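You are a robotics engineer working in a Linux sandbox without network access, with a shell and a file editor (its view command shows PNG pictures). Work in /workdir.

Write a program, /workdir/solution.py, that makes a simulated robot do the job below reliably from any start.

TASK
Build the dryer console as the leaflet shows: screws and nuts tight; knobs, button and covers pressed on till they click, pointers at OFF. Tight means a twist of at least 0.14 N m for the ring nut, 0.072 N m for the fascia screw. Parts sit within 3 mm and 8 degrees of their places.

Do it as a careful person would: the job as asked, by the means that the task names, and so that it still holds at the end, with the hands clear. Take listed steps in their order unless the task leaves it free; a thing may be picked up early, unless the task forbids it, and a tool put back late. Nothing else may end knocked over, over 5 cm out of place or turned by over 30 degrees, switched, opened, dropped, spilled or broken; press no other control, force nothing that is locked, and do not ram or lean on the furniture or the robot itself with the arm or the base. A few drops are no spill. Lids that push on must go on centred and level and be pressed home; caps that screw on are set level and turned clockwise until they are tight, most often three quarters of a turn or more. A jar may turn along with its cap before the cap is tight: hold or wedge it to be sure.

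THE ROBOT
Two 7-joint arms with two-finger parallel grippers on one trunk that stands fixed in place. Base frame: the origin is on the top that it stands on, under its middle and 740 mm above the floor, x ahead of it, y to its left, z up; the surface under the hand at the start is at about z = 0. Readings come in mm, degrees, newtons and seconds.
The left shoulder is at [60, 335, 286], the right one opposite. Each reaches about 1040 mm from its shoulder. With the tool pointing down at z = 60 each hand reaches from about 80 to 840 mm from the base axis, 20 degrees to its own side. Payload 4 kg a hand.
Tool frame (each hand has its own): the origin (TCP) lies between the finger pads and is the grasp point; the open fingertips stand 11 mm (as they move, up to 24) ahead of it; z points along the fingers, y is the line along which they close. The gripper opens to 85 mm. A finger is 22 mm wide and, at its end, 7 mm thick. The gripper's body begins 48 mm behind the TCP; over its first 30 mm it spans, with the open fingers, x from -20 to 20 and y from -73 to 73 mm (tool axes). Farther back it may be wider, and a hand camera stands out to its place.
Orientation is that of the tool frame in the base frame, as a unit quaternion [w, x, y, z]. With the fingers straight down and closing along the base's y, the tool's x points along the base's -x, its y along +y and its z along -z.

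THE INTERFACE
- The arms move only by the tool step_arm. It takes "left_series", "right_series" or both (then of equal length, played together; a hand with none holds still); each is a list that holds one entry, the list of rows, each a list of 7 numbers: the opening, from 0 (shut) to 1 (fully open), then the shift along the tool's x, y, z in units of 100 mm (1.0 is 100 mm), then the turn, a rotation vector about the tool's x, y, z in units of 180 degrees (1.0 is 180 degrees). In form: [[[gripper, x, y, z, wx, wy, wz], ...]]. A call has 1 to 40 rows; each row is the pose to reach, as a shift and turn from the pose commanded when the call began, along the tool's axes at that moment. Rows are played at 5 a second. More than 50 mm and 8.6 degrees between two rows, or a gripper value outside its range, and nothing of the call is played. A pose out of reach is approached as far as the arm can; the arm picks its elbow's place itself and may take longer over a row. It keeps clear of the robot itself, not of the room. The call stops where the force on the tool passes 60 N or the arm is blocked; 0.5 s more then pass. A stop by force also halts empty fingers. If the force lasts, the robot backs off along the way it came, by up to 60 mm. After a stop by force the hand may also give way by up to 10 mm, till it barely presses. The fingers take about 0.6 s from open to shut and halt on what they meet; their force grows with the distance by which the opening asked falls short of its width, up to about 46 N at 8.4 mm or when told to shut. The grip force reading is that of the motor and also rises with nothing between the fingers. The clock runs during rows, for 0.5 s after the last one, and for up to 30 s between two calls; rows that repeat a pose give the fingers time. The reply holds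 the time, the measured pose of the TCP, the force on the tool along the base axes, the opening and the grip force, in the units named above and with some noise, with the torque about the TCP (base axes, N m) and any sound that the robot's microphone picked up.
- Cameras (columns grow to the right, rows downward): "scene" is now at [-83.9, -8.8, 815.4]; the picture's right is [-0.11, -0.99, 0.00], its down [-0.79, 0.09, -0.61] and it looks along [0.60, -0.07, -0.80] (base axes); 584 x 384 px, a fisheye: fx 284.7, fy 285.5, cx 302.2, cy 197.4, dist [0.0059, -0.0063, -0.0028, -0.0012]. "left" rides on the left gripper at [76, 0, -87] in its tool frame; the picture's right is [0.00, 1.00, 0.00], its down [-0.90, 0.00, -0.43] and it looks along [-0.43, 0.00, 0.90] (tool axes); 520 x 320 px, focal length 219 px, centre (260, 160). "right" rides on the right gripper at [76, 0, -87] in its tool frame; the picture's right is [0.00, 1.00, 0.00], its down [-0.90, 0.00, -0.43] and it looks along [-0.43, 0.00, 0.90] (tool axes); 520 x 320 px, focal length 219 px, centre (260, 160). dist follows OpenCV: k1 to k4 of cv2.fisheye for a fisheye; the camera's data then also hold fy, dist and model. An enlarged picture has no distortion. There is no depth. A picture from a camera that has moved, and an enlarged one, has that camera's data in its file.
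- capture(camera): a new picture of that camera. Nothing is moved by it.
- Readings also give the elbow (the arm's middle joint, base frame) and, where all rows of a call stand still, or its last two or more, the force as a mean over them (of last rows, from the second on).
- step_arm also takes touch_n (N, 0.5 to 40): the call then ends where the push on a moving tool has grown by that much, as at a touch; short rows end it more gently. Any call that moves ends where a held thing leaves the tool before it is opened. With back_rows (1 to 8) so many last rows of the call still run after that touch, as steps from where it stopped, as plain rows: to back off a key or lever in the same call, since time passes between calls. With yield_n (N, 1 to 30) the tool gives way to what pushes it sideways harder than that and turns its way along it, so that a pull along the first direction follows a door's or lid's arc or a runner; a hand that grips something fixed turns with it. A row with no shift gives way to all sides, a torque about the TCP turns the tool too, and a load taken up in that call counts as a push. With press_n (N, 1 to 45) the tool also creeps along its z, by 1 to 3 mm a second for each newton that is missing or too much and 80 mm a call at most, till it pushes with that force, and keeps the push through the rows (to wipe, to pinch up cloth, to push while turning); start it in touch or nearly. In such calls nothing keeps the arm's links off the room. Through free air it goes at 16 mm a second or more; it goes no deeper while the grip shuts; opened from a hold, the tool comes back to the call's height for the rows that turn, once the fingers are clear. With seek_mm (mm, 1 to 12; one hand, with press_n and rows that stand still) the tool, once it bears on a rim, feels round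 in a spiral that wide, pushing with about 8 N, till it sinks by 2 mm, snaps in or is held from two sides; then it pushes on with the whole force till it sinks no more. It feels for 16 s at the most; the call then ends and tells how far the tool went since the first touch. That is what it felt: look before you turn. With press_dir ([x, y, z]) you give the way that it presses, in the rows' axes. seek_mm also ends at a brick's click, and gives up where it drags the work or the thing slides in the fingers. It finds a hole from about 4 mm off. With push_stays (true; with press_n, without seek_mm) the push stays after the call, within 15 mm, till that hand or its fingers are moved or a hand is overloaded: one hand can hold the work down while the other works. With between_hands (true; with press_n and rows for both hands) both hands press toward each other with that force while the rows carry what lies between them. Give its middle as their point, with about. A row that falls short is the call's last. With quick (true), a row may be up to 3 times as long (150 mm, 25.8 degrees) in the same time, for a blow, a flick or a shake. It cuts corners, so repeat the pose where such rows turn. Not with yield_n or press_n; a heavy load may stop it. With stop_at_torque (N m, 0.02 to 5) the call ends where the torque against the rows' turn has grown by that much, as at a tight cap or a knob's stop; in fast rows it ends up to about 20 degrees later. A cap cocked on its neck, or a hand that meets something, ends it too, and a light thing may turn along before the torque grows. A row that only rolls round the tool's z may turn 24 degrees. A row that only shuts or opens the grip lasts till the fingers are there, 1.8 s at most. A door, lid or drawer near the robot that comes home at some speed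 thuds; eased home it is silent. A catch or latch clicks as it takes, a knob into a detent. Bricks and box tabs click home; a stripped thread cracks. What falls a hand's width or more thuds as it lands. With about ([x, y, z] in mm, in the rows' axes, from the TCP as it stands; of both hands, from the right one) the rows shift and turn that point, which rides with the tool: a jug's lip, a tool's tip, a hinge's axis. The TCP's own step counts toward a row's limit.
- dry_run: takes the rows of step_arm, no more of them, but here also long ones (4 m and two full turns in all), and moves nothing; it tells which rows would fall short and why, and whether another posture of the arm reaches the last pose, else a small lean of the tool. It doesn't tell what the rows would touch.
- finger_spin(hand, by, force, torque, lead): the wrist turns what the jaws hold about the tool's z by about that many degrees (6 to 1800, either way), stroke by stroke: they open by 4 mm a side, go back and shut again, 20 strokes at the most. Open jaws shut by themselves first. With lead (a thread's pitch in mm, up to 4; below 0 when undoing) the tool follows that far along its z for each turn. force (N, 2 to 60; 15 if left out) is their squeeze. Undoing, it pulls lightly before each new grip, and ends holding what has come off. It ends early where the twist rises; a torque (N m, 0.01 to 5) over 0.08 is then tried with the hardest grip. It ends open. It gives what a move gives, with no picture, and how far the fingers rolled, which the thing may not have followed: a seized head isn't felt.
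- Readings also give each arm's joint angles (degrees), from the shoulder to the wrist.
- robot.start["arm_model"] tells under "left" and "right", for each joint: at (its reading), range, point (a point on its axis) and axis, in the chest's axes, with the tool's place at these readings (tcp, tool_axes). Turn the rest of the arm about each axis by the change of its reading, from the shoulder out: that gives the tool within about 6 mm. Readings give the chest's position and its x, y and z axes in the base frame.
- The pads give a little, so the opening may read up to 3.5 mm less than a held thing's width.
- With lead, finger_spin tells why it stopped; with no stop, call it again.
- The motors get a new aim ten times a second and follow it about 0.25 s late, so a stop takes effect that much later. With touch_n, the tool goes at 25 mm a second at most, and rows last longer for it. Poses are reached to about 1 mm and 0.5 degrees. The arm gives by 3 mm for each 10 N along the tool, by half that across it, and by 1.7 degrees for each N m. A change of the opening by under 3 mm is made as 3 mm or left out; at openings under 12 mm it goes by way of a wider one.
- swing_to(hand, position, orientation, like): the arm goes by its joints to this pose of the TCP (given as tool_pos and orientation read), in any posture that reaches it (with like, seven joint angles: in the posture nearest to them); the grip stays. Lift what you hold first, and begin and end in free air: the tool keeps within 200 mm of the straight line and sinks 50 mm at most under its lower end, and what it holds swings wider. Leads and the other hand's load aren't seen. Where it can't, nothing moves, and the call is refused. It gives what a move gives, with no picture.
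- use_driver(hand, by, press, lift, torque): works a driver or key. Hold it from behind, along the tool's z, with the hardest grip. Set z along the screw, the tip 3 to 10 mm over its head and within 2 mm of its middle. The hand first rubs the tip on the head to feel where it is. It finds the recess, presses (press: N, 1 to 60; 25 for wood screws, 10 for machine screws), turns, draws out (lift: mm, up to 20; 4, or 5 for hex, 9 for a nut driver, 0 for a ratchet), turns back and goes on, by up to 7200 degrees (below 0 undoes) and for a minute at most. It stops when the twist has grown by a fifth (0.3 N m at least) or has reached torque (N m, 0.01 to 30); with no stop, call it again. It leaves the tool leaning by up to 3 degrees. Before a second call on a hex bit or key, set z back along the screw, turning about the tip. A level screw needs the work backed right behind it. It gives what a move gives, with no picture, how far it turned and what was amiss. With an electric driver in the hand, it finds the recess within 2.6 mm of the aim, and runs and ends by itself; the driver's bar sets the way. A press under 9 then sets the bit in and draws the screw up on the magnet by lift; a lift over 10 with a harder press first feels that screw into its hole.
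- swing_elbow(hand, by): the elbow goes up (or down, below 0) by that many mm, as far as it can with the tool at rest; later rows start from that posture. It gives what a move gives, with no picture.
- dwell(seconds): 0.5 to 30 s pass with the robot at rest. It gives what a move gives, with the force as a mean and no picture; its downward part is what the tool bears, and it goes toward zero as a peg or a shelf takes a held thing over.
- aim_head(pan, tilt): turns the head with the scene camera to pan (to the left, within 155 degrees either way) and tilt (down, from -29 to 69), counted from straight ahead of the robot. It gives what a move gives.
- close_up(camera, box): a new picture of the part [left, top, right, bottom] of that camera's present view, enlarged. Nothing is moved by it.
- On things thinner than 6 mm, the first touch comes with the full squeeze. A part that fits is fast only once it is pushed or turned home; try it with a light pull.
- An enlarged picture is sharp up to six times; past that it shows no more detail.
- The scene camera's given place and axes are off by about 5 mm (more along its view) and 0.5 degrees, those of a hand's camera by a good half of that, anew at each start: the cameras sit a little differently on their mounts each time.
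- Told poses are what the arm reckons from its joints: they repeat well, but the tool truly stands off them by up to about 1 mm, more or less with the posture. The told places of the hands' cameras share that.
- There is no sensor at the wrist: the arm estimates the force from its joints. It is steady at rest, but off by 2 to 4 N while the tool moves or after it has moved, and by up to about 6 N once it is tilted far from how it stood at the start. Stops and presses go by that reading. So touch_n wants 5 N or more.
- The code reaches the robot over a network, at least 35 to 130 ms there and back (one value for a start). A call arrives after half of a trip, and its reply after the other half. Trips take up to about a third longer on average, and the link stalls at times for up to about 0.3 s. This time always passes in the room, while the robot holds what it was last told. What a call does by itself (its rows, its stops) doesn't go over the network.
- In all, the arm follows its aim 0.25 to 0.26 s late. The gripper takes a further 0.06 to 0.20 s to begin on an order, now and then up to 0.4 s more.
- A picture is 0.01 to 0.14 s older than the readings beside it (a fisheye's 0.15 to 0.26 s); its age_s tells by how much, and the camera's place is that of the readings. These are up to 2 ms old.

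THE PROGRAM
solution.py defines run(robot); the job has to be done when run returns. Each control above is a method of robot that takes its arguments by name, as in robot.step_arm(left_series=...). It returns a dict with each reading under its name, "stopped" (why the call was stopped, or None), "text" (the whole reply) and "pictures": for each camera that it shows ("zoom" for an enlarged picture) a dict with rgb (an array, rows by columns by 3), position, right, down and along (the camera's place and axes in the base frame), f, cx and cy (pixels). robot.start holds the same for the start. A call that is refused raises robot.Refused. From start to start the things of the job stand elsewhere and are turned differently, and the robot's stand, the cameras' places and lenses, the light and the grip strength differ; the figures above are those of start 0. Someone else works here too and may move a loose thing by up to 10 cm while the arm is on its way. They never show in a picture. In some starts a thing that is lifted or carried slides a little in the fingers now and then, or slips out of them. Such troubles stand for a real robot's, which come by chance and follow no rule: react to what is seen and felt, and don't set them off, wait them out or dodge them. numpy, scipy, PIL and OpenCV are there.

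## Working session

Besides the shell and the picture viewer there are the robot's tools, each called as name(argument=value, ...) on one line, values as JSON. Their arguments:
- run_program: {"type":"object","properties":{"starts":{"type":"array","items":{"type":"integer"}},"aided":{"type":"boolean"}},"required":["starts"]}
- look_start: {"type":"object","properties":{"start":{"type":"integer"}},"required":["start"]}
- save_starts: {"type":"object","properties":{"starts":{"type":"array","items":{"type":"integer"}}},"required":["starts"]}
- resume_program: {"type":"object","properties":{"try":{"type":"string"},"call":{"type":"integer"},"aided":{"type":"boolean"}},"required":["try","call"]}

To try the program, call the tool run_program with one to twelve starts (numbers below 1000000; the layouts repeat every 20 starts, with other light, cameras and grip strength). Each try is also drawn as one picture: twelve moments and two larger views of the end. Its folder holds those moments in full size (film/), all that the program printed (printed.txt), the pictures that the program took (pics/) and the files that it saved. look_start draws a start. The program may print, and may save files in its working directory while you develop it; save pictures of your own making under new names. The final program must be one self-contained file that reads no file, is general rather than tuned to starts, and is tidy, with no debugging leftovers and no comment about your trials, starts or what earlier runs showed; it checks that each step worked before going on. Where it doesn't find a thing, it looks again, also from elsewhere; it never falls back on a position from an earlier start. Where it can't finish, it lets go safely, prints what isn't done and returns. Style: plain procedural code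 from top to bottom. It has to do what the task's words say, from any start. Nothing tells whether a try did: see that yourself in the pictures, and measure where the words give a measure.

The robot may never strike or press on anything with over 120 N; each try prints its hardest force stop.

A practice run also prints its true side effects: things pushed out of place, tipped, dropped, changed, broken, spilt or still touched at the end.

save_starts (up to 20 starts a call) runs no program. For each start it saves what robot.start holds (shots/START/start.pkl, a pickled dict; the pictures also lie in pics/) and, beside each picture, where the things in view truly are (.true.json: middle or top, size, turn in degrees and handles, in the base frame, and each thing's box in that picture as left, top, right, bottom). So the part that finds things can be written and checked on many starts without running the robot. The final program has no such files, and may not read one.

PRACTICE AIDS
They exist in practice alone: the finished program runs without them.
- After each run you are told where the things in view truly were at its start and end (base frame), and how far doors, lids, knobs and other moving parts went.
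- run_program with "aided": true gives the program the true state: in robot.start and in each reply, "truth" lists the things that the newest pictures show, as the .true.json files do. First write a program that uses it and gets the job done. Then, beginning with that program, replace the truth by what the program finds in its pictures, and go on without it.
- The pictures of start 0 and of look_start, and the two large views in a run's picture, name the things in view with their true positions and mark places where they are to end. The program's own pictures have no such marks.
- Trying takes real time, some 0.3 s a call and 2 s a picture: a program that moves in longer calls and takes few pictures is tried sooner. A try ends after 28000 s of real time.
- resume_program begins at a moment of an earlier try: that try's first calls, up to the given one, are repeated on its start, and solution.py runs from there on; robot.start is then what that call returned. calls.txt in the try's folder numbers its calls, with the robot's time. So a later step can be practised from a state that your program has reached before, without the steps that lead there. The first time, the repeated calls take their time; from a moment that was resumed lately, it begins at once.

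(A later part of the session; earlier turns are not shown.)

```bash
cd /workdir && cat src/h_handle.py
```

```text
# ---------------------------------------------------------------- choosing a grip

HOVER = 45.                     # how far the hand stands back to look at what it is about to take
STAGE_X = (138, 70, 25, 108)    # places on the fascia where a part can be left to be taken anew


def lying(part):
    return tilt_of(part["pose"]) > 45


def manners(part):
    """The manners in which a part can be handled, the best first."""
    if lying(part):
        return SCREW_ON_ITS_SIDE
    goals = ["seat"] + ["stage"] * (level_at(part["pose"][:3, 3]) < FASCIA_Z)
    return [HANDLING[part["name"]] | dict(lean=lean, goals=goals) for lean in LEANS]


def lowest(pose, width):
    """The height of the fingertips' lowest point."""
    points = hand_points(width)
    return carry(pose, points[points[:, 2] > 0])[:, 2].min()


def grips(how, aside):
    """The poses that a part can have in the tool frame, with the fingertips above the floor that it stands on."""
    grasp = shift(z=how["tips"] + 5) @ DOWN @ turn(y=how["lean"]) @ shift(aside, 0, 5 - tip_length(how["width"]))
    lift = max(0., .7 - lowest(grasp, how["width"]))
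    return [inverse(how["base"] @ turn(z=yaw) @ raised(grasp, lift)) for yaw in how["yaws"] if lift < 2.3]


def squared(name, target, held):
    """The target, turned as far as the part allows so that the fingers close along the console."""
    if name in KEYED or tilt_of(target) > 45 or tilt_of(inverse(held) @ DOWN) > 45:
        return target
    return target @ turn(z=90 - yaw_of(inverse(held) @ DOWN))


def choices(part, how, seat):
    """Where on the housing a part can go next, the best first, with the heights of mouth and stop there."""
    seats = [[seat]]
    if lying(part):
        seats = [[shift(x, 0, seat[2, 3]) @ turn(z=bearing([x, 0]) + yaw) for yaw in range(-50, 51, 10)]
                 for x in sorted({seat[0, 3], SCREW_X})]
    stages = [shift(x, 0, FASCIA_Z) @ inverse(how["base"]) for x in STAGE_X if not WANTED["fascia"]]
    return [(group, how["mouth"], how["stop"]) for group in seats if "seat" in how["goals"]] \
        + [([stage], 0., 0.) for stage in stages if "stage" in how["goals"] and apart(PLACE["housing"] @ stage, part["pose"]) > 20]


def room_at(pose, width, floor, obstacles):
    """The hand's clearance at a pose; the floor that its fingertips work on doesn't count."""
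    points = carry(pose, hand_points(width))
    near = np.linalg.norm(points[:, :2] - pose[:2, 3], axis=1) < 70
    points[near, 2] = np.maximum(points[near, 2], floor + 5)
    return clearance(points, obstacles)


def rate(part, way, strict):
    """The cost of a way to take a part and set it down; not a number if it can't be done so."""
    hand, width = way["hand"], way["width"]
    pick, on_housing = part["pose"] @ inverse(way["held"]), raised(way["target"] @ inverse(way["held"]), way["stop"])
    place = PLACE["housing"] @ on_housing
    if strict and not lying(part) and max(awkwardness(hand, pick), awkwardness(hand, place)) > 130:
        return np.nan
    if lowest(on_housing, width) < FASCIA_Z * (not WANTED["fascia"]):
        return np.nan
    if lies_over(place) and (place[2, 0] < 0 or tilt_of(place @ DOWN) > 80 or on_housing[0, 3] * SIDE[hand] < 0):
        return np.nan
    spare = min(slack(hand, pick), *(slack(hand, pose) - 8 * lies_over(place) for pose in (place, at_least(place, SWING_LEVEL))))
    floor = 0. if WANTED["fascia"] else level_at(place[:3, 3])
    room = room_at(place, width + 8, floor, things(but=part)) + 2 * (not lies_over(place))
    if spare < 0 or room < (2.5 if strict else .5):
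        return np.nan
    stretch = sum(np.linalg.norm(pose[:2, 3] - SHOULDER[hand][:2]) for pose in (pick, place))
    return awkwardness(hand, pick) + (-8 * min(spare, 20) if lies_over(place) else awkwardness(hand, place) / 2) \
        + stretch / 2 - 15 * (min(way["room"], 9) + min(room, 9)) - 60 * is_near(hand, pick @ shift(z=-HOVER))


def plan(part, seat, whim):
    """The best way to take a part toward its seat, if there is any. whim varies the choice from try to try."""
    floor, obstacles = level_at(part["pose"][:3, 3]), things(but=part)
    for how in manners(part):
        groups = [[how | dict(held=held, span=span, room=room_at(part["pose"] @ inverse(held), span, floor, obstacles))
                   for held in grips(how, aside)] for span, aside in product((how["width"] + 12, how["width"] + 6), how["asides"])]
        for strict, (targets, mouth, stop), group in product((True, False), choices(part, how, seat), groups):
            ways = [dict(grip, hand=hand, target=squared(part["name"], target, grip["held"]), mouth=mouth, stop=stop)
                    for hand, grip, target in product(HANDS, group, targets) if grip["room"] > (2.5 if strict else .5)]
            costs = np.array([rate(part, way, strict) for way in ways])
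            if not np.isnan(costs).all():
                return ways[np.nanargmin(costs + np.random.default_rng(whim).normal(0, 60 * (whim > 0), len(ways)))]
    return None


# ---------------------------------------------------------------- taking and setting down

def approach(robot, part, seat, whim):
    """Brings a hand over a part and looks at it from there. Returns the way to take it."""
    for looks in range(4):
        way = plan(part, seat, whim)
        if way is None and lying(part):
            drag_clear(robot, part)
            continue
        if way is None:
            break
        hover = part["pose"] @ inverse(way["held"]) @ shift(z=-HOVER)
        if looks and is_near(way["hand"], hover):
            return way
        travel(robot, way["hand"], hover, way["span"])
        see_part(robot, way["hand"], part)
        if tilt_of(part["pose"]) < 2.5:
            part["pose"] = settled(part["name"], part["pose"])
    lose(part, part["pose"][:3, 3])
    raise Mishap("no grip on it is free")


def drag_clear(robot, part):
    """Draws a screw that is hemmed in toward the open, with the shut fingertips on its head."""
    ground, obstacles = part["pose"] @ BY_ITS_HEAD["base"], things(but=part)
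    strokes = [np.outer([.3, .6, 1], carry(turn(z=yaw), [25, 0, 0])) for yaw in (0, 180, -30, 30, 150, 210)]
    stroke = max(strokes, key=lambda steps: sum(clearance(carry(ground, [step + [0, 0, 5]]), obstacles) for step in steps))[-1]

    def ease(choice):
        poses = [ground @ shift(*share * stroke) @ choice[1] for share in (0, 1)]
        return min(min(slack(choice[0], pose), room_at(pose, 0, 0., obstacles), 4) for pose in poses) - awkwardness(choice[0], poses[0]) / 300

    touches = [turn(z=yaw) @ shift(0, aside, 9) @ DOWN @ turn(y=lean) @ shift(z=-tip_length(0))
               for aside, lean, yaw in product((0, 4, -4), LEANS[:3], ALL_ROUND)]
    hand, touch = max(product(HANDS, touches), key=ease)
    if ease((hand, touch)) < -1:
        return
    travel(robot, hand, raised(ground @ touch, HOVER), 15)
    see_part(robot, hand, part)
    ground = part["pose"] @ BY_ITS_HEAD["base"]
    move(robot, hand, raised(ground @ touch, 12), grip=0, rest=2)
    feel_down(robot, hand, ground @ touch, 6.)
    drag = shift(*ground[:3, :3] @ stroke)
    move(robot, hand, raised(tool(hand), -1.5), raised(drag @ tool(hand), -1.5), step=4.)
    move(robot, hand, raised(tool(hand), 6), step=3.)
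    move(robot, hand, raised(tool(hand), HOVER), grip=20)
    part["pose"] = drag @ part["pose"]
    see_part(robot, hand, part)


def feel_down(robot, hand, goal, beyond=0.):
    """Goes gently down to a pose or somewhat beyond. Returns how far above that pose the hand ends."""
    move(robot, hand, raised(goal, -beyond), touch_n=7)
    return tool(hand)[2, 3] - goal[2, 3]


def take(robot, part, way):
    """Grips a part. Returns its pose in the tool frame."""
    hand, name, grasp = way["hand"], part["name"], part["pose"] @ inverse(way["held"])
    move(robot, hand, raised(grasp, min(SHAPES[name]["face"] - way["tips"] + 6, 20)), grip=way["span"])
    if feel_down(robot, hand, grasp, 3.5 * (lying(part) or name == "ring nut")) > 3:
        raise Mishap("the fingers came down on something")
    if not HANDLING[name]["width"] - 2 < set_grip(robot, hand, 0) < way["width"] + 2:
        set_grip(robot, hand, way["span"], 2)
        raise Mishap("the fingers didn't close on it")
    held = way["held"].copy()
    held[[0, 2], 3] = (inverse(tool(hand)) @ part["pose"])[[0, 2], 3]
    return held


def line_up(robot, hand, name, held, target, heights):
    """Brings a held part down over its target, looking at both on the way. Returns its pose in the tool frame."""
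    for attempt in range(3):
        travel(robot, hand, raised(PLACE["housing"] @ target @ inverse(held), heights[0]))
        for height in heights:
            if height < heights[0] and feel_down(robot, hand, raised(PLACE["housing"] @ target @ inverse(held), height)) > 2.5:
                break
            point = carry(PLACE["housing"] @ target, [0, 0, height + 5])
            held, seen = see_both(robot, hand, name, held, point)
            if not seen and (name != "fascia" or height == heights[-1]):
                break
        else:
            return held
        survey(robot, hand, *viewpoint_for(point)[1:] if attempt else (tool(hand)[0, 3] - 40, tool(hand)[1, 3]))
    raise Mishap("it can't be lined up")


def wiggle(robot, hand):
    """Rubs a held part round on what it has caught on."""
    turns = np.radians(np.arange(0, 1080, 60))
    play(robot, hand, [shift(2 * np.cos(a), 2 * np.sin(a), 1.) @ turn(z=.5 * np.sin(2.4 * a)) for a in turns] + [np.eye(4)])


def lower(robot, hand, name, held, goal, depth):
    """Lowers a held part to its goal, which lies that deep in its mouth; where it catches, it is tried a little to each side."""
    tries = [(0, 0, 0)] + [(r * np.cos(a), r * np.sin(a), r * np.sin(2.4 * a) * min(1, 60 / SHAPES[name]["size"]))
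                           for r in (1.2, 2.2) for a in np.radians([0, 180, 90, 270, 45, 225, 135, 315])]
    gaps = [depth]
    for x, y, yaw in tries:
        aim = shift(x, y) @ shift(*goal[:3, 3]) @ turn(z=yaw) @ shift(*-goal[:3, 3]) @ goal @ inverse(held)
        move(robot, hand, raised(aim, gaps[-1] + 2.5))
        gap = feel_down(robot, hand, aim, 3.)
        if name == "fascia" and 1.5 < gap < 7:
            wiggle(robot, hand)
            gap = feel_down(robot, hand, aim, 3.)
        if name == "fascia screw" and 0 < depth and gap < 3:
            feel_down(robot, hand, aim, 2.)
            held = see_pushed_back(robot, hand, name, held)
            gap = (tool(hand) @ held)[2, 3] - goal[2, 3]
        gaps.append(gap)
        goes_no_deeper = sum(other < depth - 3 for other in gaps) >= (8 if name == "fascia" else 4) and gap < min(gaps) + .7
        if gap < 2.2 or not depth or goes_no_deeper:
            return
        move(robot, hand, raised(tool(hand), 2.5))
    raise Mishap("it doesn't go into its place")


def ease_off(robot, hand):
    """Takes the hand's push off what it has set down."""
    push = READINGS[hand + "_force"][2]
    if push > 4:
        play(robot, hand, [inverse(tool(hand)) @ raised(tool(hand), .2 * push)])


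def stand_screw(robot, hand, held, target):
    """Stands a held screw in the fascia's hole, and draws that hole over the thread with it."""
    mouth, stop = HANDLING["fascia screw"]["mouth"], HANDLING["fascia screw"]["stop"]
    offset = see_fascia_offset(robot, hand, held, target)
    lower(robot, hand, "fascia screw", held, shift(*offset, stop) @ PLACE["housing"] @ target, mouth - stop)
    if np.linalg.norm(offset) > 1.2:
        ease_off(robot, hand)
        over_thread = shift(*-offset) @ tool(hand)
        move(robot, hand, raised(tool(hand), 1.), raised(over_thread, 1.), step=1.)
        feel_down(robot, hand, over_thread, 1.5)


def release(robot, hand):
    ease_off(robot, hand)
    set_grip(robot, hand, opening(hand) + 8, 3)
    move(robot, hand, raised(tool(hand), 6), raised(tool(hand), HOVER))


def put_back(robot, hand, part, held):
    """Sets a held part down where it was taken, or else where the hand is."""
    try:
        if not holding(hand):
            raise Mishap("it has been dropped")
        travel(robot, hand, raised(part["pose"] @ inverse(held), 40))
    except (Mishap, robot.Refused):
        lose(part, tool(hand)[:3, 3])
    if holding(hand):
        feel_down(robot, hand, tool(hand), tool(hand)[2, 3])
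        release(robot, hand)


def bring(robot, part, seat, whim):
    """Takes a part and sets it on its seat, or on a place from which it can go there next."""
    name, way = part["name"], approach(robot, part, seat, whim)
    hand, target, mouth, stop = way["hand"], way["target"], way["mouth"], way["stop"]
    held = take(robot, part, way)
    try:
        held = line_up(robot, hand, name, held, target, (mouth + 24, max(mouth, 2) + 4))
        if name == "fascia screw" and mouth:
            stand_screw(robot, hand, held, target)
        else:
            lower(robot, hand, name, held, raised(PLACE["housing"] @ target, stop), mouth - stop)
    except (Mishap, robot.Refused):
        put_back(robot, hand, part, held)
        raise
    release(robot, hand)
    part["pose"] = raised(PLACE["housing"] @ target, stop)
    see_part(robot, hand, part, lambda view, name, *rest: fit(view, SHAPES[name], *rest))


def is_on(part, seat):
    """Whether a part stands on its seat, as far down as it goes by itself."""
    name, offset = part["name"], inverse(PLACE["housing"] @ seat) @ part["pose"]
    true_turn = abs(wrap(yaw_of(offset), 360 if name in KEYED else SHAPES[name]["period"] or 1)) < 7
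    return np.linalg.norm(offset[:2, 3]) < 2.5 and offset[2, 3] < HANDLING[name]["stop"] + 3 and tilt_of(offset) < 7 and true_turn


# ---------------------------------------------------------------- making parts fast

def hand_over(robot, part, height, width):
    """Brings the nearest hand that reaches a part over it, with its wrist in the middle of its range. Returns that hand."""
    point = carry(part["pose"], [0, 0, height + tip_length(width)])
    hands = [hand for hand in HANDS if slack(hand, at_ease(hand, point)) > 0]
    if not hands:
        raise Trouble(f"the {part['name']} is out of reach")
    hand = min(hands, key=lambda hand: apart(tool(hand), part["pose"]))
    travel(robot, hand, at_ease(hand, point), width)
    return hand


def run_down(robot, hand, width):
    """Spins a loose screw or nut down its thread with a light grip."""
    angles = [*range(-24, -121, -24), *range(-120, 121, 24), *range(120, -1, -24)]
    grips = [width + 10] * 5 + [width - 2.5] * 11 + [width + 10] * 6
    for _ in range(8):
        play(robot, hand, [turn(z=angle) for angle in angles], grips)


def tighten(robot, part, seat):
    """Turns a screw or nut with the fingertips until the twist says that it is tight and it is seen to be down."""
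    name, width = part["name"], HANDLING[part["name"]]["width"]
    torque, pitch = {"fascia screw": (.1, .8), "ring nut": (.2, 1.)}[name]
    tight = False
    for _ in range(8):
        hand = hand_over(robot, part, 45, width + 10)
        see_part(robot, hand, part)
        if not is_on(part, seat):
            raise Mishap("it has left its seat")
        loose = (inverse(PLACE["housing"] @ seat) @ part["pose"])[2, 3] > 2.5
        if tight and not loose:
            return
        grasp = hand_pose([*part["pose"][:2, 3], FASCIA_Z + tip_length(width)], hand_terms(hand, tool(hand))[3])
        move(robot, hand, raised(grasp, 14))
        if feel_down(robot, hand, grasp, 4.) > 3:
            raise Mishap("the fingers came down on something")
        move(robot, hand, raised(tool(hand), 1.))
        if loose:
            run_down(robot, hand, width)
        for _ in range(5):
            reply = note(robot.finger_spin(hand=hand, by=720, force=15, torque=torque, lead=pitch))
            GRIP[hand] = opening(hand)
            if reply["stopped"]:
                break
        tight = "twist" in (reply["stopped"] or "")
        part["pose"] = PLACE["housing"] @ seat
    raise Mishap("it doesn't get tight")


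def press(robot, part, seat):
    """Pushes a part on with the shut fingertips until it clicks."""
    top = {"control knob": 26., "start button": 13., "end cover": 22.}[part["name"]]
    hand = hand_over(robot, part, top + 25, 0)
    home = hand_pose(carry(PLACE["housing"] @ seat, [0, 0, top + tip_length(0)]), yaw_of(PLACE["housing"]) + 90)
    move(robot, hand, raised(home, 10))
    touch = feel_down(robot, hand, home, 3.)
    clicked = False
    for depth in np.arange(2, 24, 2):
        reply = move(robot, hand, raised(home, touch - depth), rest=1)
        clicked = "snap" in str(reply.get("heard"))
        if clicked or reply["stopped"] or READINGS[hand + "_force"][2] > 48:
            break
    move(robot, hand, raised(home, 8), step=4.)
    down = clicked or feel_down(robot, hand, home, 3.) < 1.2
    move(robot, hand, raised(home, 35), grip=50)
    part["pose"] = PLACE["housing"] @ seat
    see_part(robot, hand, part)
    if not (down and is_on(part, seat)):
        raise Mishap("it hasn't clicked on")
```

```bash
cd /workdir && cat src/i_job.py src/g_travel.py
```

```text
# ---------------------------------------------------------------- the job

# The leaflet's steps: each part with its seat on the housing.
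SWITCH_X, ENDS_X = [SEAT_X[name] for name in ROTARY], [-SCREW_X, SCREW_X]
STEPS = [(name, shift(x, 0, SEAT_Z[name])) for name, places in (
    *((name, [x]) for name, x in SEAT_X.items()), ("fascia", [0]), ("fascia screw", ENDS_X), ("ring nut", SWITCH_X),
    ("start button", [SEAT_X["start switch"]]), ("control knob", SWITCH_X), ("end cover", ENDS_X)) for x in places]
FASTENING = {"fascia screw": tighten, "ring nut": tighten, "start button": press, "control knob": press, "end cover": press}


def prepare(robot):
    """Readies both arms and their cameras, and finds the housing, the trays and the leaflet."""
    note(robot.start)
    for name, _ in STEPS:
        WANTED[name] = WANTED.get(name, 0) + 1
    for hand, point in (("left", (500, 330, 280)), ("right", (520, -330, 310))):
        GRIP[hand] = 85.
        mount_as_told(robot, hand)
        swing(robot, hand, hand_pose(point, 180, (0, -10)))
        calibrate(robot, hand)
    for x, y in ((340, 100), (330, 220), (320, 0)):
        note_fixture(overview(robot, "left", x, y), "leaflet")
        if "leaflet" in PLACE:
            break
    else:
        raise Trouble("the leaflet's stand isn't in its place and may be in the arms' way")
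    for count, (hand, x, y) in enumerate(VIEWPOINTS, 1):
        survey(robot, hand, x, y, missing="fascia screw" if hand == "left" else None)
        if count >= 4 and "housing" in PLACE:
            return
    raise Trouble("the housing isn't to be seen")


def back_off(robot):
    """Takes both hands up from the work."""
    for hand in HANDS:
        if tool(hand)[2, 3] < LEVELS[0]:
            move(robot, hand, raised(tool(hand), LEVELS[0] - tool(hand)[2, 3]))


def install(robot, name, seat):
    """Fits one part, and goes at it again where an attempt goes wrong."""
    FAILED.clear()
    for _ in range(16):
        part = None
        try:
            part = find(robot, name)
            if not is_on(part, seat):
                bring(robot, part, seat, len(FAILED))
            if is_on(part, seat):
                if name in FASTENING:
                    FASTENING[name](robot, part, seat)
                forget(part)
                return add_to_housing(name, seat)
        except (Mishap, robot.Refused) as mishap:
            print(f"{name}: {mishap}; trying again")
            FAILED.extend([(name, part["pose"])] if part else [])
            back_off(robot)
    raise Trouble(f"the {name} can't be fitted")


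def run(robot):
    done = 0
    try:
        prepare(robot)
        for name, seat in STEPS:
            install(robot, name, seat)
            done += 1
        print("The console is built.")
    except (Trouble, Mishap, robot.Refused) as trouble:
        print(f"Stopped: {trouble}. Not done: {', '.join(name for name, _ in STEPS[done:])}.")
    back_off(robot)


# ---------------------------------------------------------------- getting about and looking round

LEVELS = (115., 200., 310.)     # heights of the TCP for going from place to place
SWING_LEVEL = 150.              # and for laying the hand over
VIEWPOINTS = (("right", 520, -330), ("right", 590, -540), ("left", 340, 100), ("left", 560, 130), ("left", 380, -20),
              ("right", 600, -150), ("left", 620, 270), ("right", 420, -580), ("left", 380, 240), ("right", 560, -680))


def holding(hand):
    return GRIP[hand] == 0 and opening(hand) > 3


def at_least(pose, z):
    return raised(pose, max(0., z - pose[2, 3]))


def room_beside_leaflet(hand, poses, width):
    if "leaflet" not in PLACE:
        return 20.
    points = [carry(hand_pose(t[:3], t[3], t[4:]), hand_points(width)) for t in path_through(hand, poses, 20.)]
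    return clearance(np.vstack(points), [(PLACE["leaflet"], SHAPES["leaflet"])])


def arrived(hand, goal):
    return np.linalg.norm(tool(hand)[:3, 3] - goal[:3, 3]) < 5 and angle_between(tool(hand), goal) < 3


def is_near(hand, goal):
    return apart(tool(hand), goal) < 12 and angle_between(tool(hand), goal) < 30


def stand_up(robot, hand, level):
    """Lifts the hand to a level and brings the arm back to its usual posture there."""
    move(robot, hand, at_least(tool(hand), level))
    swing(robot, hand, at_ease(hand, at_least(tool(hand), level)[:3, 3]))


def travel(robot, hand, goal, grip=None):
    """Goes to a pose in free air, over the work and clear of the leaflet and the other hand."""
    other, side = "right" if hand == "left" else "left", -SIDE[hand]
    if side * (tool(other)[1, 3] - goal[1, 3]) < 300:
        travel(robot, other, hand_pose((470, side * max(400, side * goal[1, 3] + 400), 240), 180))
    for attempt in range(3):
        if attempt == 2 or (lies_over(tool(hand)) and not is_near(hand, goal)):
            stand_up(robot, hand, LEVELS[-1] if attempt == 2 else SWING_LEVEL)
        if lies_over(goal) and not is_near(hand, goal):
            travel(robot, hand, at_ease(hand, at_least(goal, SWING_LEVEL)[:3, 3]), grip)
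            swing(robot, hand, at_least(goal, SWING_LEVEL))
        poses, width = [goal], GRIP[hand] if grip is None else grip
        if not is_near(hand, goal):
            routes = ([at_least(tool(hand), level), at_least(goal, level), goal] for level in LEVELS)
            poses = max(routes, key=lambda route: min(room_beside_leaflet(hand, [tool(hand), *route], width), 12))
        move(robot, hand, *poses, grip=grip)
        if arrived(hand, goal):
            return
    raise Mishap(f"the {hand} hand didn't get there")


def overview(robot, hand, x, y):
    travel(robot, hand, hand_pose((x, y, 310 if x < 540 else 250), 180, (0, -10)), None if holding(hand) else 85)
    return panorama(robot, hand)


def survey(robot, hand, x, y, missing=None):
    """Looks round from high up and notes all that is seen; for a missing part it looks harder."""
    view = overview(robot, hand, x, y)
    for name in ["housing", TRAYS[hand]] + ["leaflet"] * bool(hand == "left" and x < 400):
        note_fixture(view, name)
    if not holding(hand):
        note_parts(view)
    if missing == "fascia screw":
        note_screws(robot, hand, view)
    elif missing and FAILED:
        note_strays(view, missing)


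def viewpoint_for(point):
    """A hand and a place within its reach from which a point is well seen."""
    hand = "left" if point[1] > -60 else "right"
    way = np.array([max(point[0] - 40, 340), point[1]]) - SHOULDER[hand][:2]
    return hand, *(SHOULDER[hand][:2] + way * min(1, 620 / np.linalg.norm(way)))


def find(robot, name):
    """The most promising part of that name; where there is none to speak of, the hands look round for it."""
    viewpoints = [viewpoint_for(point) for point in LOST] + list(VIEWPOINTS)
    looked = not LOST
    LOST.clear()
    for viewpoint in viewpoints + [None]:
        best = max((part for part in LOOSE if part["name"] == name), key=promise, default=None)
        if best and looked and (viewpoint is None or promise(best) > .4):
            return best
        if viewpoint:
            survey(robot, *viewpoint, missing=name)
            looked = True
    raise Trouble(f"no {name} is to be seen")


def look(robot, hand, point, field):
    """An enlarged picture that shows at least so many mm round a point."""
    distance = np.linalg.norm(carry(inverse(tool(hand) @ MOUNT[hand]["true"]), point))
    return snap(robot, hand, point, float(np.clip(.6 * distance / field, 1.2, 6)))


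def see_housing(view, point):
    """Measures the housing where it is near a point. Returns whether it was seen."""
    prior = levelled(PLACE["housing"], 0.)
    for sigma in ([1.5, 1.5, .7, .2, .1, .3], [5, 5, .7, .2, .1, 1.5]):
        pose, quality = fit(view, SHAPES["housing"], prior, sigma, upright(point, yaw_of(prior)))
        if quality > .45:
            set_fixture("housing", pose)
            return True
    return False


def see_part(robot, hand, part, fitter=fit_part):
    """Takes a close look at a part, and at the console if it is on that, and notes how they stand."""
    name, shape = part["name"], SHAPES[part["name"]]
    middle = middle_of(name, part["pose"])
    view = look(robot, hand, middle, min(shape["size"] + 18 + 12 * on_console(middle), 110))
    covers = view["covers"]
    if on_console(middle):
        view["covers"] = covers + [(part["pose"], shape)]
        see_housing(view, middle)
    view["covers"] = covers + things(but=part)
    axes = upright(part["pose"][:3, 3], yaw_of(part["pose"]))
    spin = np.degrees(.8 / shape["size"]) if shape["period"] else .01
    if lying(part):
        results = [fit_lying_screw(view, middle, level_at(middle), .015)]
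    else:
        results = [fitter(view, name, part["pose"], [1.5, 1.5, .3, .3, .3, spin], axes)]
    if results[0][1] < .65 and not lying(part):
        pose, quality = fitter(view, name, part["pose"], [4, 4, 3, 3, 3, 3 * spin], axes)
        results.append((pose, quality - .05 - .02 * abs(pose[2, 3] - axes[2, 3]) * (results[0][1] > .5)))
    part["pose"], quality = max(results, key=match_of)
    part["match"] = max(quality, .6)
    if quality < (.38 if lying(part) else .45):
        lose(part, middle)
        raise Mishap("it isn't where it was")


def lose(part, point):
    forget(part)
    LOST.append(point)


def see_held(view, name, held):
    """The pose of a held part in the tool frame; it may have slid down or swung between the pads."""
    prior, axes = view["tool"] @ held, view["tool"] @ shift(z=tip_length(HANDLING[name]["width"]) - 5)
    kept, slid = (fit(view, SHAPES[name], prior, [across, .15, down, .3, 2, .3], axes) for across, down in ((1.5, .7), (.1, 4)))
    pose, quality = slid if slid[0][2, 3] < prior[2, 3] - 2.5 and slid[1] > kept[1] - .01 else kept
    if quality < .42:
        pose, quality = fit(view, SHAPES[name], prior, [4, .15, 4, .3, 8, .3], axes)
    return inverse(view["tool"]) @ pose if quality > .5 else held


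def see_both(robot, hand, name, held, point):
    """Measures a held part and the housing under it. Returns the part's pose in the tool frame, and whether the housing was seen."""
    for margin in (30, 75):
        view = look(robot, hand, point, min(SHAPES[name]["size"], 80) + margin)
        held = see_held(view, name, held)
        view["covers"].append((view["tool"] @ held, SHAPES[name]))
        if see_housing(view, point):
            return held, True
    return held, False


def see_pushed_back(robot, hand, name, held):
    """The pose in the tool frame of a part that may have been pushed up between the pads."""
    view = look(robot, hand, middle_of(name, tool(hand) @ held), 25)
    view["covers"].append((PLACE["housing"], SHAPES["housing"]))
    pose, quality = fit(view, SHAPES[name], view["tool"] @ held, [.2, .2, 2.5, 1, 1, .01])
    return inverse(view["tool"]) @ pose if quality > .4 else held


def see_fascia_offset(robot, hand, held, seat):
    """How far the fascia's hole under a held screw stands beside the housing's thread."""
    axes = upright((PLACE["housing"] @ seat)[:3, 3], yaw_of(PLACE["housing"]))
    view = look(robot, hand, carry(axes, [0, 0, 15]), 45)
    view["covers"].append((view["tool"] @ held, SHAPES["fascia screw"]))
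    home = PLACE["housing"] @ shift(z=RIM_Z)
    pose, quality = max((fit(view, SHAPES["fascia"], home, [by, by, .05, .02, .02, .3], axes) for by in (1.5, 4)), key=match_of)
    return (pose @ inverse(home) @ axes - axes)[:2, 3] * (quality > .45)
```

```bash
cd /workdir && cat src/a_geom.py src/b_shapes.py src/c_motion.py
```

```text
"""Builds the dryer console as its leaflet shows.

Lengths are in mm, angles in degrees, forces in N. A pose is a 4 x 4 matrix. Every part has its origin
in the middle of its foot; its x runs along the console toward the start button, its y toward OFF.
"""
from functools import cache
from itertools import product

import cv2
import numpy as np
from scipy.optimize import least_squares
from scipy.spatial.transform import Rotation

HANDS = ("left", "right")
SIDE = {"left": 1, "right": -1}
SHOULDER = {"left": np.array([60., 335., 286.]), "right": np.array([60., -335., 286.])}
UPPER_ARM, FOREARM, WRIST_TO_TCP = 420.8, 314.4, 309.5
DOWN = np.diag([-1., 1., -1., 1.])

READINGS = {}   # the newest readings of the robot
GRIP = {}       # the opening last asked of each hand
MOUNT = {}      # each hand camera's pose in its tool frame: as told, and as measured
PLACE = {}      # where the housing, the trays and the leaflet were last seen
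LOOSE = []      # the loose parts that have been seen: name, pose and match of each
LOST = []       # places where a part went missing and that haven't been searched since
FAILED = []     # name and pose of the part at each attempt that failed
FITTED = []     # name and seat of each part that has been fitted
WANTED = {}     # how many parts of each name are still to be fitted
RANDOM = np.random.default_rng(0)


class Mishap(Exception):
    """An attempt went wrong; another may do better."""


class Trouble(Exception):
    """A step can't be done."""


# ---------------------------------------------------------------- poses

def shift(x=0., y=0., z=0.):
    pose = np.eye(4)
    pose[:3, 3] = x, y, z
    return pose


def turn(x=0., y=0., z=0.):
    pose = np.eye(4)
    pose[:3, :3] = Rotation.from_rotvec([x, y, z], degrees=True).as_matrix()
    return pose


def inverse(pose):
    return np.linalg.inv(pose)


def carry(pose, points):
    return np.asarray(points, float) @ pose[:3, :3].T + pose[:3, 3]


def as_vector(pose):
    return np.r_[pose[:3, 3], Rotation.from_matrix(pose[:3, :3]).as_rotvec(degrees=True)]


def as_pose(vector):
    return shift(*vector[:3]) @ turn(*vector[3:])


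def wrap(angle, period=360.):
    return (angle + period / 2) % period - period / 2


def bearing(vector):
    return np.degrees(np.arctan2(vector[1], vector[0]))


def yaw_of(pose):
    return bearing(pose[:3, 0])


def tilt_of(pose):
    return np.degrees(np.arccos(np.clip(pose[2, 2], -1, 1)))


def angle_between(a, b):
    return np.linalg.norm(as_vector(inverse(a) @ b)[3:])


def upright(point, yaw):
    return shift(*point) @ turn(z=yaw)


def apart(a, b):
    return np.linalg.norm(a[:2, 3] - b[:2, 3])


def raised(pose, by):
    return shift(z=by) @ pose


# ---------------------------------------------------------------- shapes
# An edge is a row of points with their directions. Blocks and drums hide what lies behind them.

def line(a, b, step=2.5, margin=1.2):
    a, b = np.array(a, float), np.array(b, float)
    length = np.linalg.norm(b - a)
    along = np.linspace(margin, length - margin, max(2, int(length / step)))
    return np.c_[a + np.outer(along, b - a) / length, np.tile((b - a) / length, (len(along), 1))]


def frame(hx, hy, z, x=0., y=0., step=2.5, margin=1.2):
    corners = [(x - hx, y - hy, z), (x + hx, y - hy, z), (x + hx, y + hy, z), (x - hx, y + hy, z)]
    return np.vstack([line(corners[i - 1], corners[i], step, margin) for i in range(4)])


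def ring(r, z, x=0., y=0., step=2.):
    a = np.linspace(0, 2 * np.pi, max(12, int(2 * np.pi * r / step)), endpoint=False)
    return np.c_[x + r * np.cos(a), y + r * np.sin(a), z + 0 * a, -np.sin(a), np.cos(a), 0 * a]


def cage(hx, hy, z0, z1):
    posts = [line((x, y, z0), (x, y, z1), 4.) for x in (-hx, hx) for y in (-hy, hy)]
    return np.vstack([frame(hx, hy, z0, step=4.), frame(hx, hy, z1)] + posts)


def make_shape(edges, blocks=(), drums=(), face=0., period=360., size=20., colour=None, dabs=(), tilt=.3):
    """face: height of the edges that it is searched by; period: the turn after which they look the same;
    dabs: points that have its colour; tilt: how far it may lean where it lies."""
    cell = float(np.clip(size / 19, 1., 4.))
    play = [max(cell, 1.5), max(cell, 1.5), 1.5 + tilt / 2, tilt, tilt, np.degrees(cell / size) if period else .01]
    return dict(edges=np.vstack(edges), blocks=list(blocks), drums=list(drums), face=face, period=period, rest=np.eye(4),
                size=size, colour=colour, dabs=np.array(dabs, float).reshape(-1, 3), cell=cell, play=play)


def solid(blocks):
    return dict(blocks=blocks, drums=[], rest=np.eye(4))


def dabs_round(r, z):
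    return ring(r, z, step=9.)[:, :3]


def tip_length(width):
    """How far the fingertips stand ahead of the TCP at this opening."""
    return np.sqrt(57.15 ** 2 - (width / 2 - 5.9) ** 2) - 32.75


def gripper_blocks(width):
    half, tip = width / 2, tip_length(width)
    blocks = [(-38, 38, -42, 42, -160, -62), (-20, 20, -74, 74, -80, -46)]
    for x, inner, outer, back, front in ((11.8, half - .3, half + 7.3, tip - 40, tip),
                                         (11.8, half + 5, half + 17, tip - 45, tip - 8),
                                         (16, half, half + 28, tip - 70, tip - 35),
                                         (20.5, min(half, 6 + half / 2), half + 24, -62, tip - 48)):
        blocks += [(-x, x, inner, outer, back, front), (-x, x, -outer, -inner, back, front)]
    return blocks


@cache
def hand_points(width):
    """Points on the outside of the fingers, the gripper, its camera and the wrist, in the tool frame."""
    half, tip = width / 2, tip_length(width)
    cuts = [(6.5, 0, 7, 0), (9.6, 0, 7, 1.5), (11, 0, 7, 5), (11, 0, 7, 14), (11, 0, 7, 26), (7.5, 7, 11.5, 6),
            (7.5, 7, 14, 13), (7.5, 7, 14, 26), (14, 0, 32, 43)]
    points = [frame(hx, (outer - inner) / 2, tip - back, 0, side * (half + (inner + outer) / 2), 4., 0.)
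              for hx, inner, outer, back in cuts for side in (-1, 1)]
    boxes = [(18, 64 + half / 4, -65, 0), (17, 20, -85, 85), (27, 45, -140, 65)] + [(12, 22, z, -40) for z in (-85, -100, -122)]
    points += [frame(*box, step=10., margin=0.) for box in boxes] + [ring(44, z, step=20.) for z in range(-100, -350, -60)]
    return np.vstack(points)[:, :3]


def finger_shape(width):
    """The outline that the two fingertips show to the hand's camera, in the tool frame."""
    tip, edges = tip_length(width), []
    for side in (-1, 1):
        inner, outer = side * width / 2, side * (width / 2 + 6.5)
        edges += [line((10.27, inner, tip - 2.4), (10.27, outer, tip - 2.4), .3),
                  line((11, outer, tip - 4), (11, outer, tip - 14), .8),
                  line((6, inner, tip), (-6, inner, tip), 1.), line((-11, inner, tip - 4), (-11, inner, tip - 31), 1.5)]
        a = np.radians(np.linspace(100, 170, 6))
        edges.append(np.c_[5 * np.cos(a) - 6, inner + 0 * a, tip - 5 + 5 * np.sin(a), -np.sin(a), 0 * a, np.cos(a)])
    return make_shape(edges)


SEAT_X = {"timer switch": -155.2, "heat switch": -82., "signal switch": -8.8,
          "buzzer": 48.2, "time display": 108.1, "start switch": 168.1}
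ROTARY = ("timer switch", "heat switch", "signal switch")
TAB_Y = dict.fromkeys(ROTARY, 20.5) | {"time display": 17.5}
KEYED = (*TAB_Y, "housing", "fascia", "control knob")
SCREW_X = 212.
TRAYS = {"left": "knob tray", "right": "switch tray"}
WORK_AREA = np.array([(150., -850.), (850., 480.)])
TRAY_Z, FLOOR_Z, RIM_Z, FASCIA_Z, REST_Z = 4., 5., 33., 38., 16.
SEAT_Z = dict.fromkeys(SEAT_X, FLOOR_Z) | {"fascia": RIM_Z, "fascia screw": 27.5, "ring nut": FASCIA_Z, "start button": 40.5,
                                           "control knob": 40., "end cover": 26.}
SCREW_HEAD = 12.2                                   # from a screw's tip to the middle of its head
LYING_SCREW = shift(z=4.65) @ turn(y=-76) @ shift(z=-SCREW_HEAD)    # its head over the origin, its tip toward x
BOARD = shift(z=5) @ turn(x=60)                     # the leaflet's board, from the left end of its foot


def housing_shape():
    edges = [frame(229.8, 35.7, RIM_Z, step=4.), frame(198.2, 26.3, RIM_Z, step=4.)]
    edges += [line((-230, y, 3.8), (230, y, 3.8), 8.) for y in (-47.8, 47.8)]
    edges += [ring(2.78, RIM_Z, x, step=1.) for x in (-SCREW_X, SCREW_X)]
    edges += [ring(r, 13.4, SEAT_X["buzzer"], step=3.) for r in (11.34, 14.6)]
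    pockets = [(name, 17.25, 17.25) for name in ROTARY] + [("time display", 22.3, 14.25), ("start switch", 11.3, 11.3)]
    for name, hx, hy in pockets:
        edges += [frame(hx + wall, hy + wall, z, SEAT_X[name], step=3., margin=2.) for wall, z in ((0, 13.2), (3.3, 13.4))]
    edges += [frame(13.15, 13.15, 3.9, SEAT_X[name], step=3.) for name in ROTARY]
    walls = [(-230, 230, 26.2, 35.8, 0, RIM_Z), (-230, 230, -35.8, -26.2, 0, RIM_Z),
             (198.1, 230, -35.8, 35.8, 0, RIM_Z), (-230, -198.1, -35.8, 35.8, 0, RIM_Z), (-230, 230, -48, 48, 0, 3.8)]
    return make_shape(edges, walls, face=RIM_Z, period=180., size=235., colour="dark",
                      dabs=[(x, y, RIM_Z) for x in range(-220, 221, 20) for y in (-31, 31)])


def fascia_shape():
    edges = [frame(222, 29, 5, step=4.), frame(18, 10, 5, SEAT_X["time display"]), ring(5, 5, SEAT_X["start switch"], step=1.5)]
    edges += [ring(6.7, 5, SEAT_X[name], step=1.5) for name in ROTARY] + [ring(3, 5, x, step=1.) for x in (-SCREW_X, SCREW_X)]
    edges += [ring(1.15, 5, SEAT_X["buzzer"] + x, y) for x, y in [(0, 0), *ring(6, 0, step=4.)[::2, :2]]]
    return make_shape(edges, [(-222, 222, -29, 29, 0, 5)], face=5., period=180., size=225., colour="cream",
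                      dabs=[(x, y, 5) for x in range(-210, 211, 20) for y in (-15, 15)])


def switch_shape(colour):
    edges = [cage(16.7, 16.7, .25, 27.9), ring(5.9, 42), ring(2.2, 56), frame(6.2, 3, 16.2, y=19.8)]
    return make_shape(edges, [(-16.9, 16.9, -16.9, 16.9, 0, 28), (-6.3, 6.3, 16, 23, 4, 16.3)],
                      [(0, 0, 6, 28, 42), (0, 0, 3, 43, 55.3)], 27.9, 90., 26., colour, dabs_round(13, 28))


def cover_shape():
    edges = [frame(17.65, 39.65, 22)] + [line((x, -36, 12), (x, 36, 12), 5.) for x in (-17.65, 17.65)]
    edges += [line((-17.65, y, 0), (17.65, y, 0), 4.) for y in (-39.65, 39.65)]
    edges += [line((x, y, 0), (x, y, 22), 4.) for x in (-17.65, 17.65) for y in (-39.65, 39.65)]
    blocks = [(-17.8, 17.8, -39.8, 39.8, 12, 22), (-17.8, 17.8, 36.7, 39.8, 0, 22), (-17.8, 17.8, -39.8, -36.7, 0, 22)]
    return make_shape(edges, blocks, [], 22., 180., 45., "dark", [(x, y, 22) for x in (-10, 10) for y in range(-30, 31, 15)], 4.)


def tray_shape(hx, hy, z, tools):
    edges = [frame(hx - d, hy - d, z, step=6., margin=14.) for d in (0., 2.6)]
    rims = [(-hx, hx, y - 2, y + 2, 0, z) for y in (2 - hy, hy - 2)] + [(x - 2, x + 2, -hy, hy, 0, z) for x in (2 - hx, hx - 2)]
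    return make_shape(edges, rims + tools, [], z, 180., 190.) | dict(extent=(hx, hy))


SHAPES = {
    "housing": housing_shape(),
    "fascia": fascia_shape(),
    "timer switch": switch_shape("white"),
    "heat switch": switch_shape("blue"),
    "signal switch": switch_shape("green"),
    "buzzer": make_shape([ring(10.95, .2), ring(10.95, 25), ring(2, 26)], [], [(0, 0, 11, 0, 25)],
                         25., 0., 12., "orange", dabs_round(7, 26)),
    "time display": make_shape([cage(21.8, 13.7, .25, 27.8), frame(16.05, 7.05, 33.1, step=1.5)],
                               [(-21.9, 21.9, -13.9, 13.9, 0, 27.9), (-17.4, 17.4, -9.2, 9.2, 28, 33), (-6.3, 6.3, 13, 20, 4, 16.3)],
                               [], 30.5, 180., 27., "dark", [(x, y, 28) for x in (-20, -10, 0, 10, 20) for y in (-11.5, 11.5)]),
    "start switch": make_shape([cage(10.8, 10.8, .25, 27.8), ring(3.6, 43)], [(-10.9, 10.9, -10.9, 10.9, 0, 27.9)],
                               [(0, 0, 4, 28, 42.5)], 27.8, 90., 16., "red", dabs_round(8, 28)),
    "end cover": cover_shape(),
    "ring nut": make_shape([ring(10.6, 0), ring(10.6, 8.1), ring(6.8, 8.1)], [], [(0, 0, 10.6, 0, 8.1)],
                           8., 0., 12., "grey", dabs_round(8.7, 8)),
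    "control knob": make_shape([ring(17.8, 0), ring(17.8, 7.9), ring(15.7, 23.7), ring(13.9, 25.9)], [],
                               [(0, 0, 17.8, 0, 7.9), (0, 0, 15.6, 7.9, 23.7), (0, 0, 13.9, 23.7, 25.9)],
                               24., 0., 19., "dark", dabs_round(10, 26)),
    "start button": make_shape([ring(10.9, 0), ring(10.9, 11.3), ring(9.4, 12.9)], [], [(0, 0, 10.9, 0, 11.3), (0, 0, 9.4, 11.3, 12.9)],
                               12., 0., 12., "green", dabs_round(6, 13)),
    "fascia screw": make_shape([ring(r, z, step=1.) for r, z in ((1.6, 0), (4.45, 10.7), (4.45, 13.7), (3.5, 14.8))], [],
                               [(0, 0, 2.4, 1.3, 10.7), (0, 0, 4.45, 10.7, 13.7), (0, 0, 3.5, 13.7, 14.8)], 14., 0., 10.),
    "post": make_shape([ring(7.75, 0), ring(7.75, 13.5), ring(2.6, 13.5, step=1.)], [], [(0, 0, 7.75, 0, 13.5)], 13.5, 0., 9.),
    "knob tray": tray_shape(93, 163, 17.5, [(43, 75, -125, -18, 0, 34), (55, 62, -18, 80, 0, 18)]),
    "switch tray": tray_shape(89, 164, 12., []),
    "leaflet": make_shape([frame(210, 148.5, 0, -210, 148.5, 5.)], [(-420, 0, 0, 297, -170, 0)], size=400.) | dict(rest=BOARD),
}

# How each part is handled. width: between the pads; tips: the height at which the fingertips grasp it; yaws: of the
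# hand on it; asides: how far off the pads' middle it may be held; mouth and stop: its heights over its seat where it
# meets the seat's mouth and where it comes to a stop.
ALL_ROUND, ASIDES, LEANS = range(0, 360, 15), (0, 3, -3, 7, -7), (0, 12, -12, 24, -24, 36, -36)
HANDLING = {name: dict(zip(("width", "tips", "yaws", "asides", "mouth", "stop"), row), base=np.eye(4)) for name, *row in (
    *((name, 33.9, 15., (90, 270), ASIDES, 8.5, 0.) for name in ROTARY),
    ("buzzer", 21.8, 13., ALL_ROUND, ASIDES, 8.5, 0.),
    ("time display", 43.9, 15., (90, 270), ASIDES, 8.5, 0.),
    ("start switch", 21.8, 16., (0, 90, 180, 270), ASIDES, 8.5, 0.),
    ("fascia", 58., .7, (0, 180), ASIDES, 15., 0.),
    ("fascia screw", 8.7, 7., ALL_ROUND, ASIDES, 10.5, 5.5),
    ("ring nut", 21.2, 1., ALL_ROUND, ASIDES, 9., 4.5),
    ("start button", 21.6, 4., ALL_ROUND, ASIDES, 7.5, 3.),
    ("control knob", 31.9, 12., ALL_ROUND, ASIDES, 21., 3.),
    ("end cover", 36., 13., (90, 270), (0, 14, -14, 24, -24), 7., 3.4))}

# A screw on its side is taken across its head, and stood in a hole by laying the hand over. Where that can't be done,
# it is taken in any manner that is free and laid on the fascia first.
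BY_ITS_HEAD = HANDLING["fascia screw"] | dict(tips=.7, yaws=(0, 180), base=inverse(LYING_SCREW))
ANYHOW = BY_ITS_HEAD | dict(width=14.5, yaws=ALL_ROUND, base=inverse(LYING_SCREW) @ shift(x=4))
SCREW_ON_ITS_SIDE = [BY_ITS_HEAD | dict(lean=lean, asides=asides, goals=["seat"])
                     for lean, asides in ((-8, (4.5, 6.5)), (-3, (6, 8.5)), (-14, (2.5,)))] \
    + [how | dict(lean=lean, goals=["stage"]) for lean in LEANS[:5] for how in (BY_ITS_HEAD, ANYHOW)]
# ---------------------------------------------------------------- moving the arms

def note(reply):
    READINGS.update({key: value for key, value in reply.items() if key.startswith(HANDS)})
    if "left the tool" in (reply.get("stopped") or ""):
        raise Mishap("it slipped from the fingers")
    return reply


def tool(hand):
    w, x, y, z = READINGS[hand + "_orientation"]
    pose = shift(*READINGS[hand + "_tool_pos"])
    pose[:3, :3] = Rotation.from_quat([x, y, z, w]).as_matrix()
    return pose


def opening(hand):
    return READINGS[hand + "_grip_width"]


def azimuth(hand, point):
    return bearing(np.asarray(point)[:2] - SHOULDER[hand][:2])


def hand_pose(point, yaw, lean=(0., 0.)):
    """Fingers down; at yaw 180 the camera is on the far side. lean is a level rotation vector."""
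    return shift(*point) @ turn(*lean) @ turn(z=yaw) @ DOWN


def hand_terms(hand, pose):
    """Point, yaw and lean of a pose, the yaw counted so that no move passes the wrist's end stop."""
    axis = np.cross([0, 0, -1.], pose[:3, 2])
    lean = axis[:2] / max(np.linalg.norm(axis), 1e-9) * tilt_of(pose @ DOWN)
    yaw = yaw_of(turn(*-lean) @ pose @ DOWN)
    ahead = azimuth(hand, carry(pose, [0, 0, -WRIST_TO_TCP]))
    return np.r_[pose[:3, 3], ahead + (yaw - ahead) % 360, lean]


def awkwardness(hand, pose):
    """How far the wrist is rolled from the middle of its range."""
    return abs(wrap(hand_terms(hand, pose)[3] - azimuth(hand, pose[:3, 3]) - 180))


def at_ease(hand, point):
    """Fingers down at a point, with the wrist in the middle of its range."""
    return hand_pose(point, 180 + azimuth(hand, point))


def lies_over(pose):
    return tilt_of(pose @ DOWN) > 55


def arm_pose(hand, joints):
    a, b, c, d, e, f, g = joints * SIDE[hand] ** np.arange(1, 8)
    return shift(*SHOULDER[hand]) @ turn(z=-a) @ turn(y=b) @ shift(z=UPPER_ARM) @ turn(z=c) @ turn(y=d) \
        @ shift(z=FOREARM) @ turn(z=e) @ turn(y=f) @ shift(z=WRIST_TO_TCP) @ turn(z=g + 180)


def joints_for(hand, pose):
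    """The joint angles that reach a pose with the elbow up; a hand that lies over may have its wrist bent back."""
    span = carry(pose, [0, 0, -WRIST_TO_TCP]) - SHOULDER[hand]
    bend = np.arccos(np.clip((span @ span - UPPER_ARM ** 2 - FOREARM ** 2) / (2 * UPPER_ARM * FOREARM), -1, 1))
    pitch = np.arctan2(np.hypot(*span[:2]), span[2]) - np.arctan2(FOREARM * np.sin(bend), UPPER_ARM + FOREARM * np.cos(bend))
    wrist = inverse(turn(z=bearing(span)) @ turn(y=np.degrees(pitch + bend))) @ pose @ turn(z=180)
    wrist = Rotation.from_matrix(wrist[:3, :3]).as_euler("ZYZ", degrees=True) * [SIDE[hand], 1, SIDE[hand]]
    if lies_over(pose):
        wrist = min(wrist, wrap(wrist * [1, -1, 1] + [180, 0, 180]), key=lambda angles: abs(angles).max())
    return np.r_[-SIDE[hand] * bearing(span), np.degrees(pitch), 0, np.degrees(bend), wrist]


def slack(hand, pose):
    """How many degrees the joint that is nearest to its end has left at a pose; below 0 the pose is out of reach."""
    joints = joints_for(hand, pose)
    return min(joints[3] - 22, *([170, 100, 170, 140, 170, 113, 170 if lies_over(pose) else 360] - abs(joints)))


def play(robot, hand, poses, grips=None, **options):
    """Plays poses that are given in the tool's present frame."""
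    grips = grips or [GRIP[hand]] * len(poses)
    GRIP[hand] = grips[-1]
    rows = [[grip / 85] + (as_vector(pose) / [100, 100, 100, 180, 180, 180]).tolist() for grip, pose in zip(grips, poses)]
    return note(robot.step_arm(**{hand + "_series": [rows]}, **options))


def path_through(hand, poses, step=45.):
    """Straight lines from the first pose through the others, as hand terms at most step mm and 8 degrees apart."""
    here, path = hand_terms(hand, poses[0]), []
    roll, wrist = here[3] - azimuth(hand, here) - 180, -SIDE[hand] * READINGS[hand + "_joint angles"][6]
    if abs(roll) > 130 and roll * wrist < 0:
        here[3] -= 360 * np.sign(roll)
    for pose in poses[1:]:
        way = hand_terms(hand, pose) - here
        if abs(wrap(way[3])) < 35:
            way[3] = wrap(way[3])
        count = int(max(np.linalg.norm(way[:3]) / step, (abs(way[3]) + np.linalg.norm(way[4:])) / 8)) + 1
        path += [here + way * (i + 1) / count for i in range(count)]
        here = here + way
    return path


def move(robot, hand, *goals, grip=None, step=45., rest=0, **options):
    """Goes through the goals in straight lines."""
    if grip is not None:
        GRIP[hand] = float(np.clip(grip, 0, 85))
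    path = path_through(hand, [tool(hand), *goals], step)
    path += path[-1:] * rest
    while True:
        count, back = 1, inverse(tool(hand))
        while count < min(40, len(path)) and abs(path[count][3] - path[0][3]) < 140:
            count += 1
        reply = play(robot, hand, [back @ hand_pose(t[:3], t[3], t[4:]) for t in path[:count]], **options)
        path = path[count:]
        if not path or reply["stopped"] or "out of reach" in reply["text"]:
            return reply


def set_grip(robot, hand, width, rows=1):
    GRIP[hand] = float(np.clip(width, 0, 85))
    play(robot, hand, [np.eye(4)] * rows)
    return opening(hand)


def swing(robot, hand, goal):
    """Brings the arm by its joints to a pose with the elbow up, in stages that keep the TCP near the straight line."""
    first, last, origin = np.array(READINGS[hand + "_joint angles"]), joints_for(hand, goal), tool(hand)[:3, 3]
    count, bearers = int(abs(last - first).max() / 45) + 1, np.eye(7)[:, [0, 1, 3]]
    for share in np.arange(1, count + 1) / count:
        joints, point = first + share * (last - first), origin + share * (goal[:3, 3] - origin)
        joints += bearers @ least_squares(lambda by: arm_pose(hand, joints + bearers @ by)[:3, 3] - point, np.zeros(3)).x
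        x, y, z, w = Rotation.from_matrix(arm_pose(hand, joints)[:3, :3]).as_quat().tolist()
        try:
            note(robot.swing_to(hand=hand, position=point.tolist(), orientation=[w, x, y, z], like=joints.tolist()))
        except robot.Refused:
            raise Mishap(f"the {hand} arm can't swing round there") from None
```

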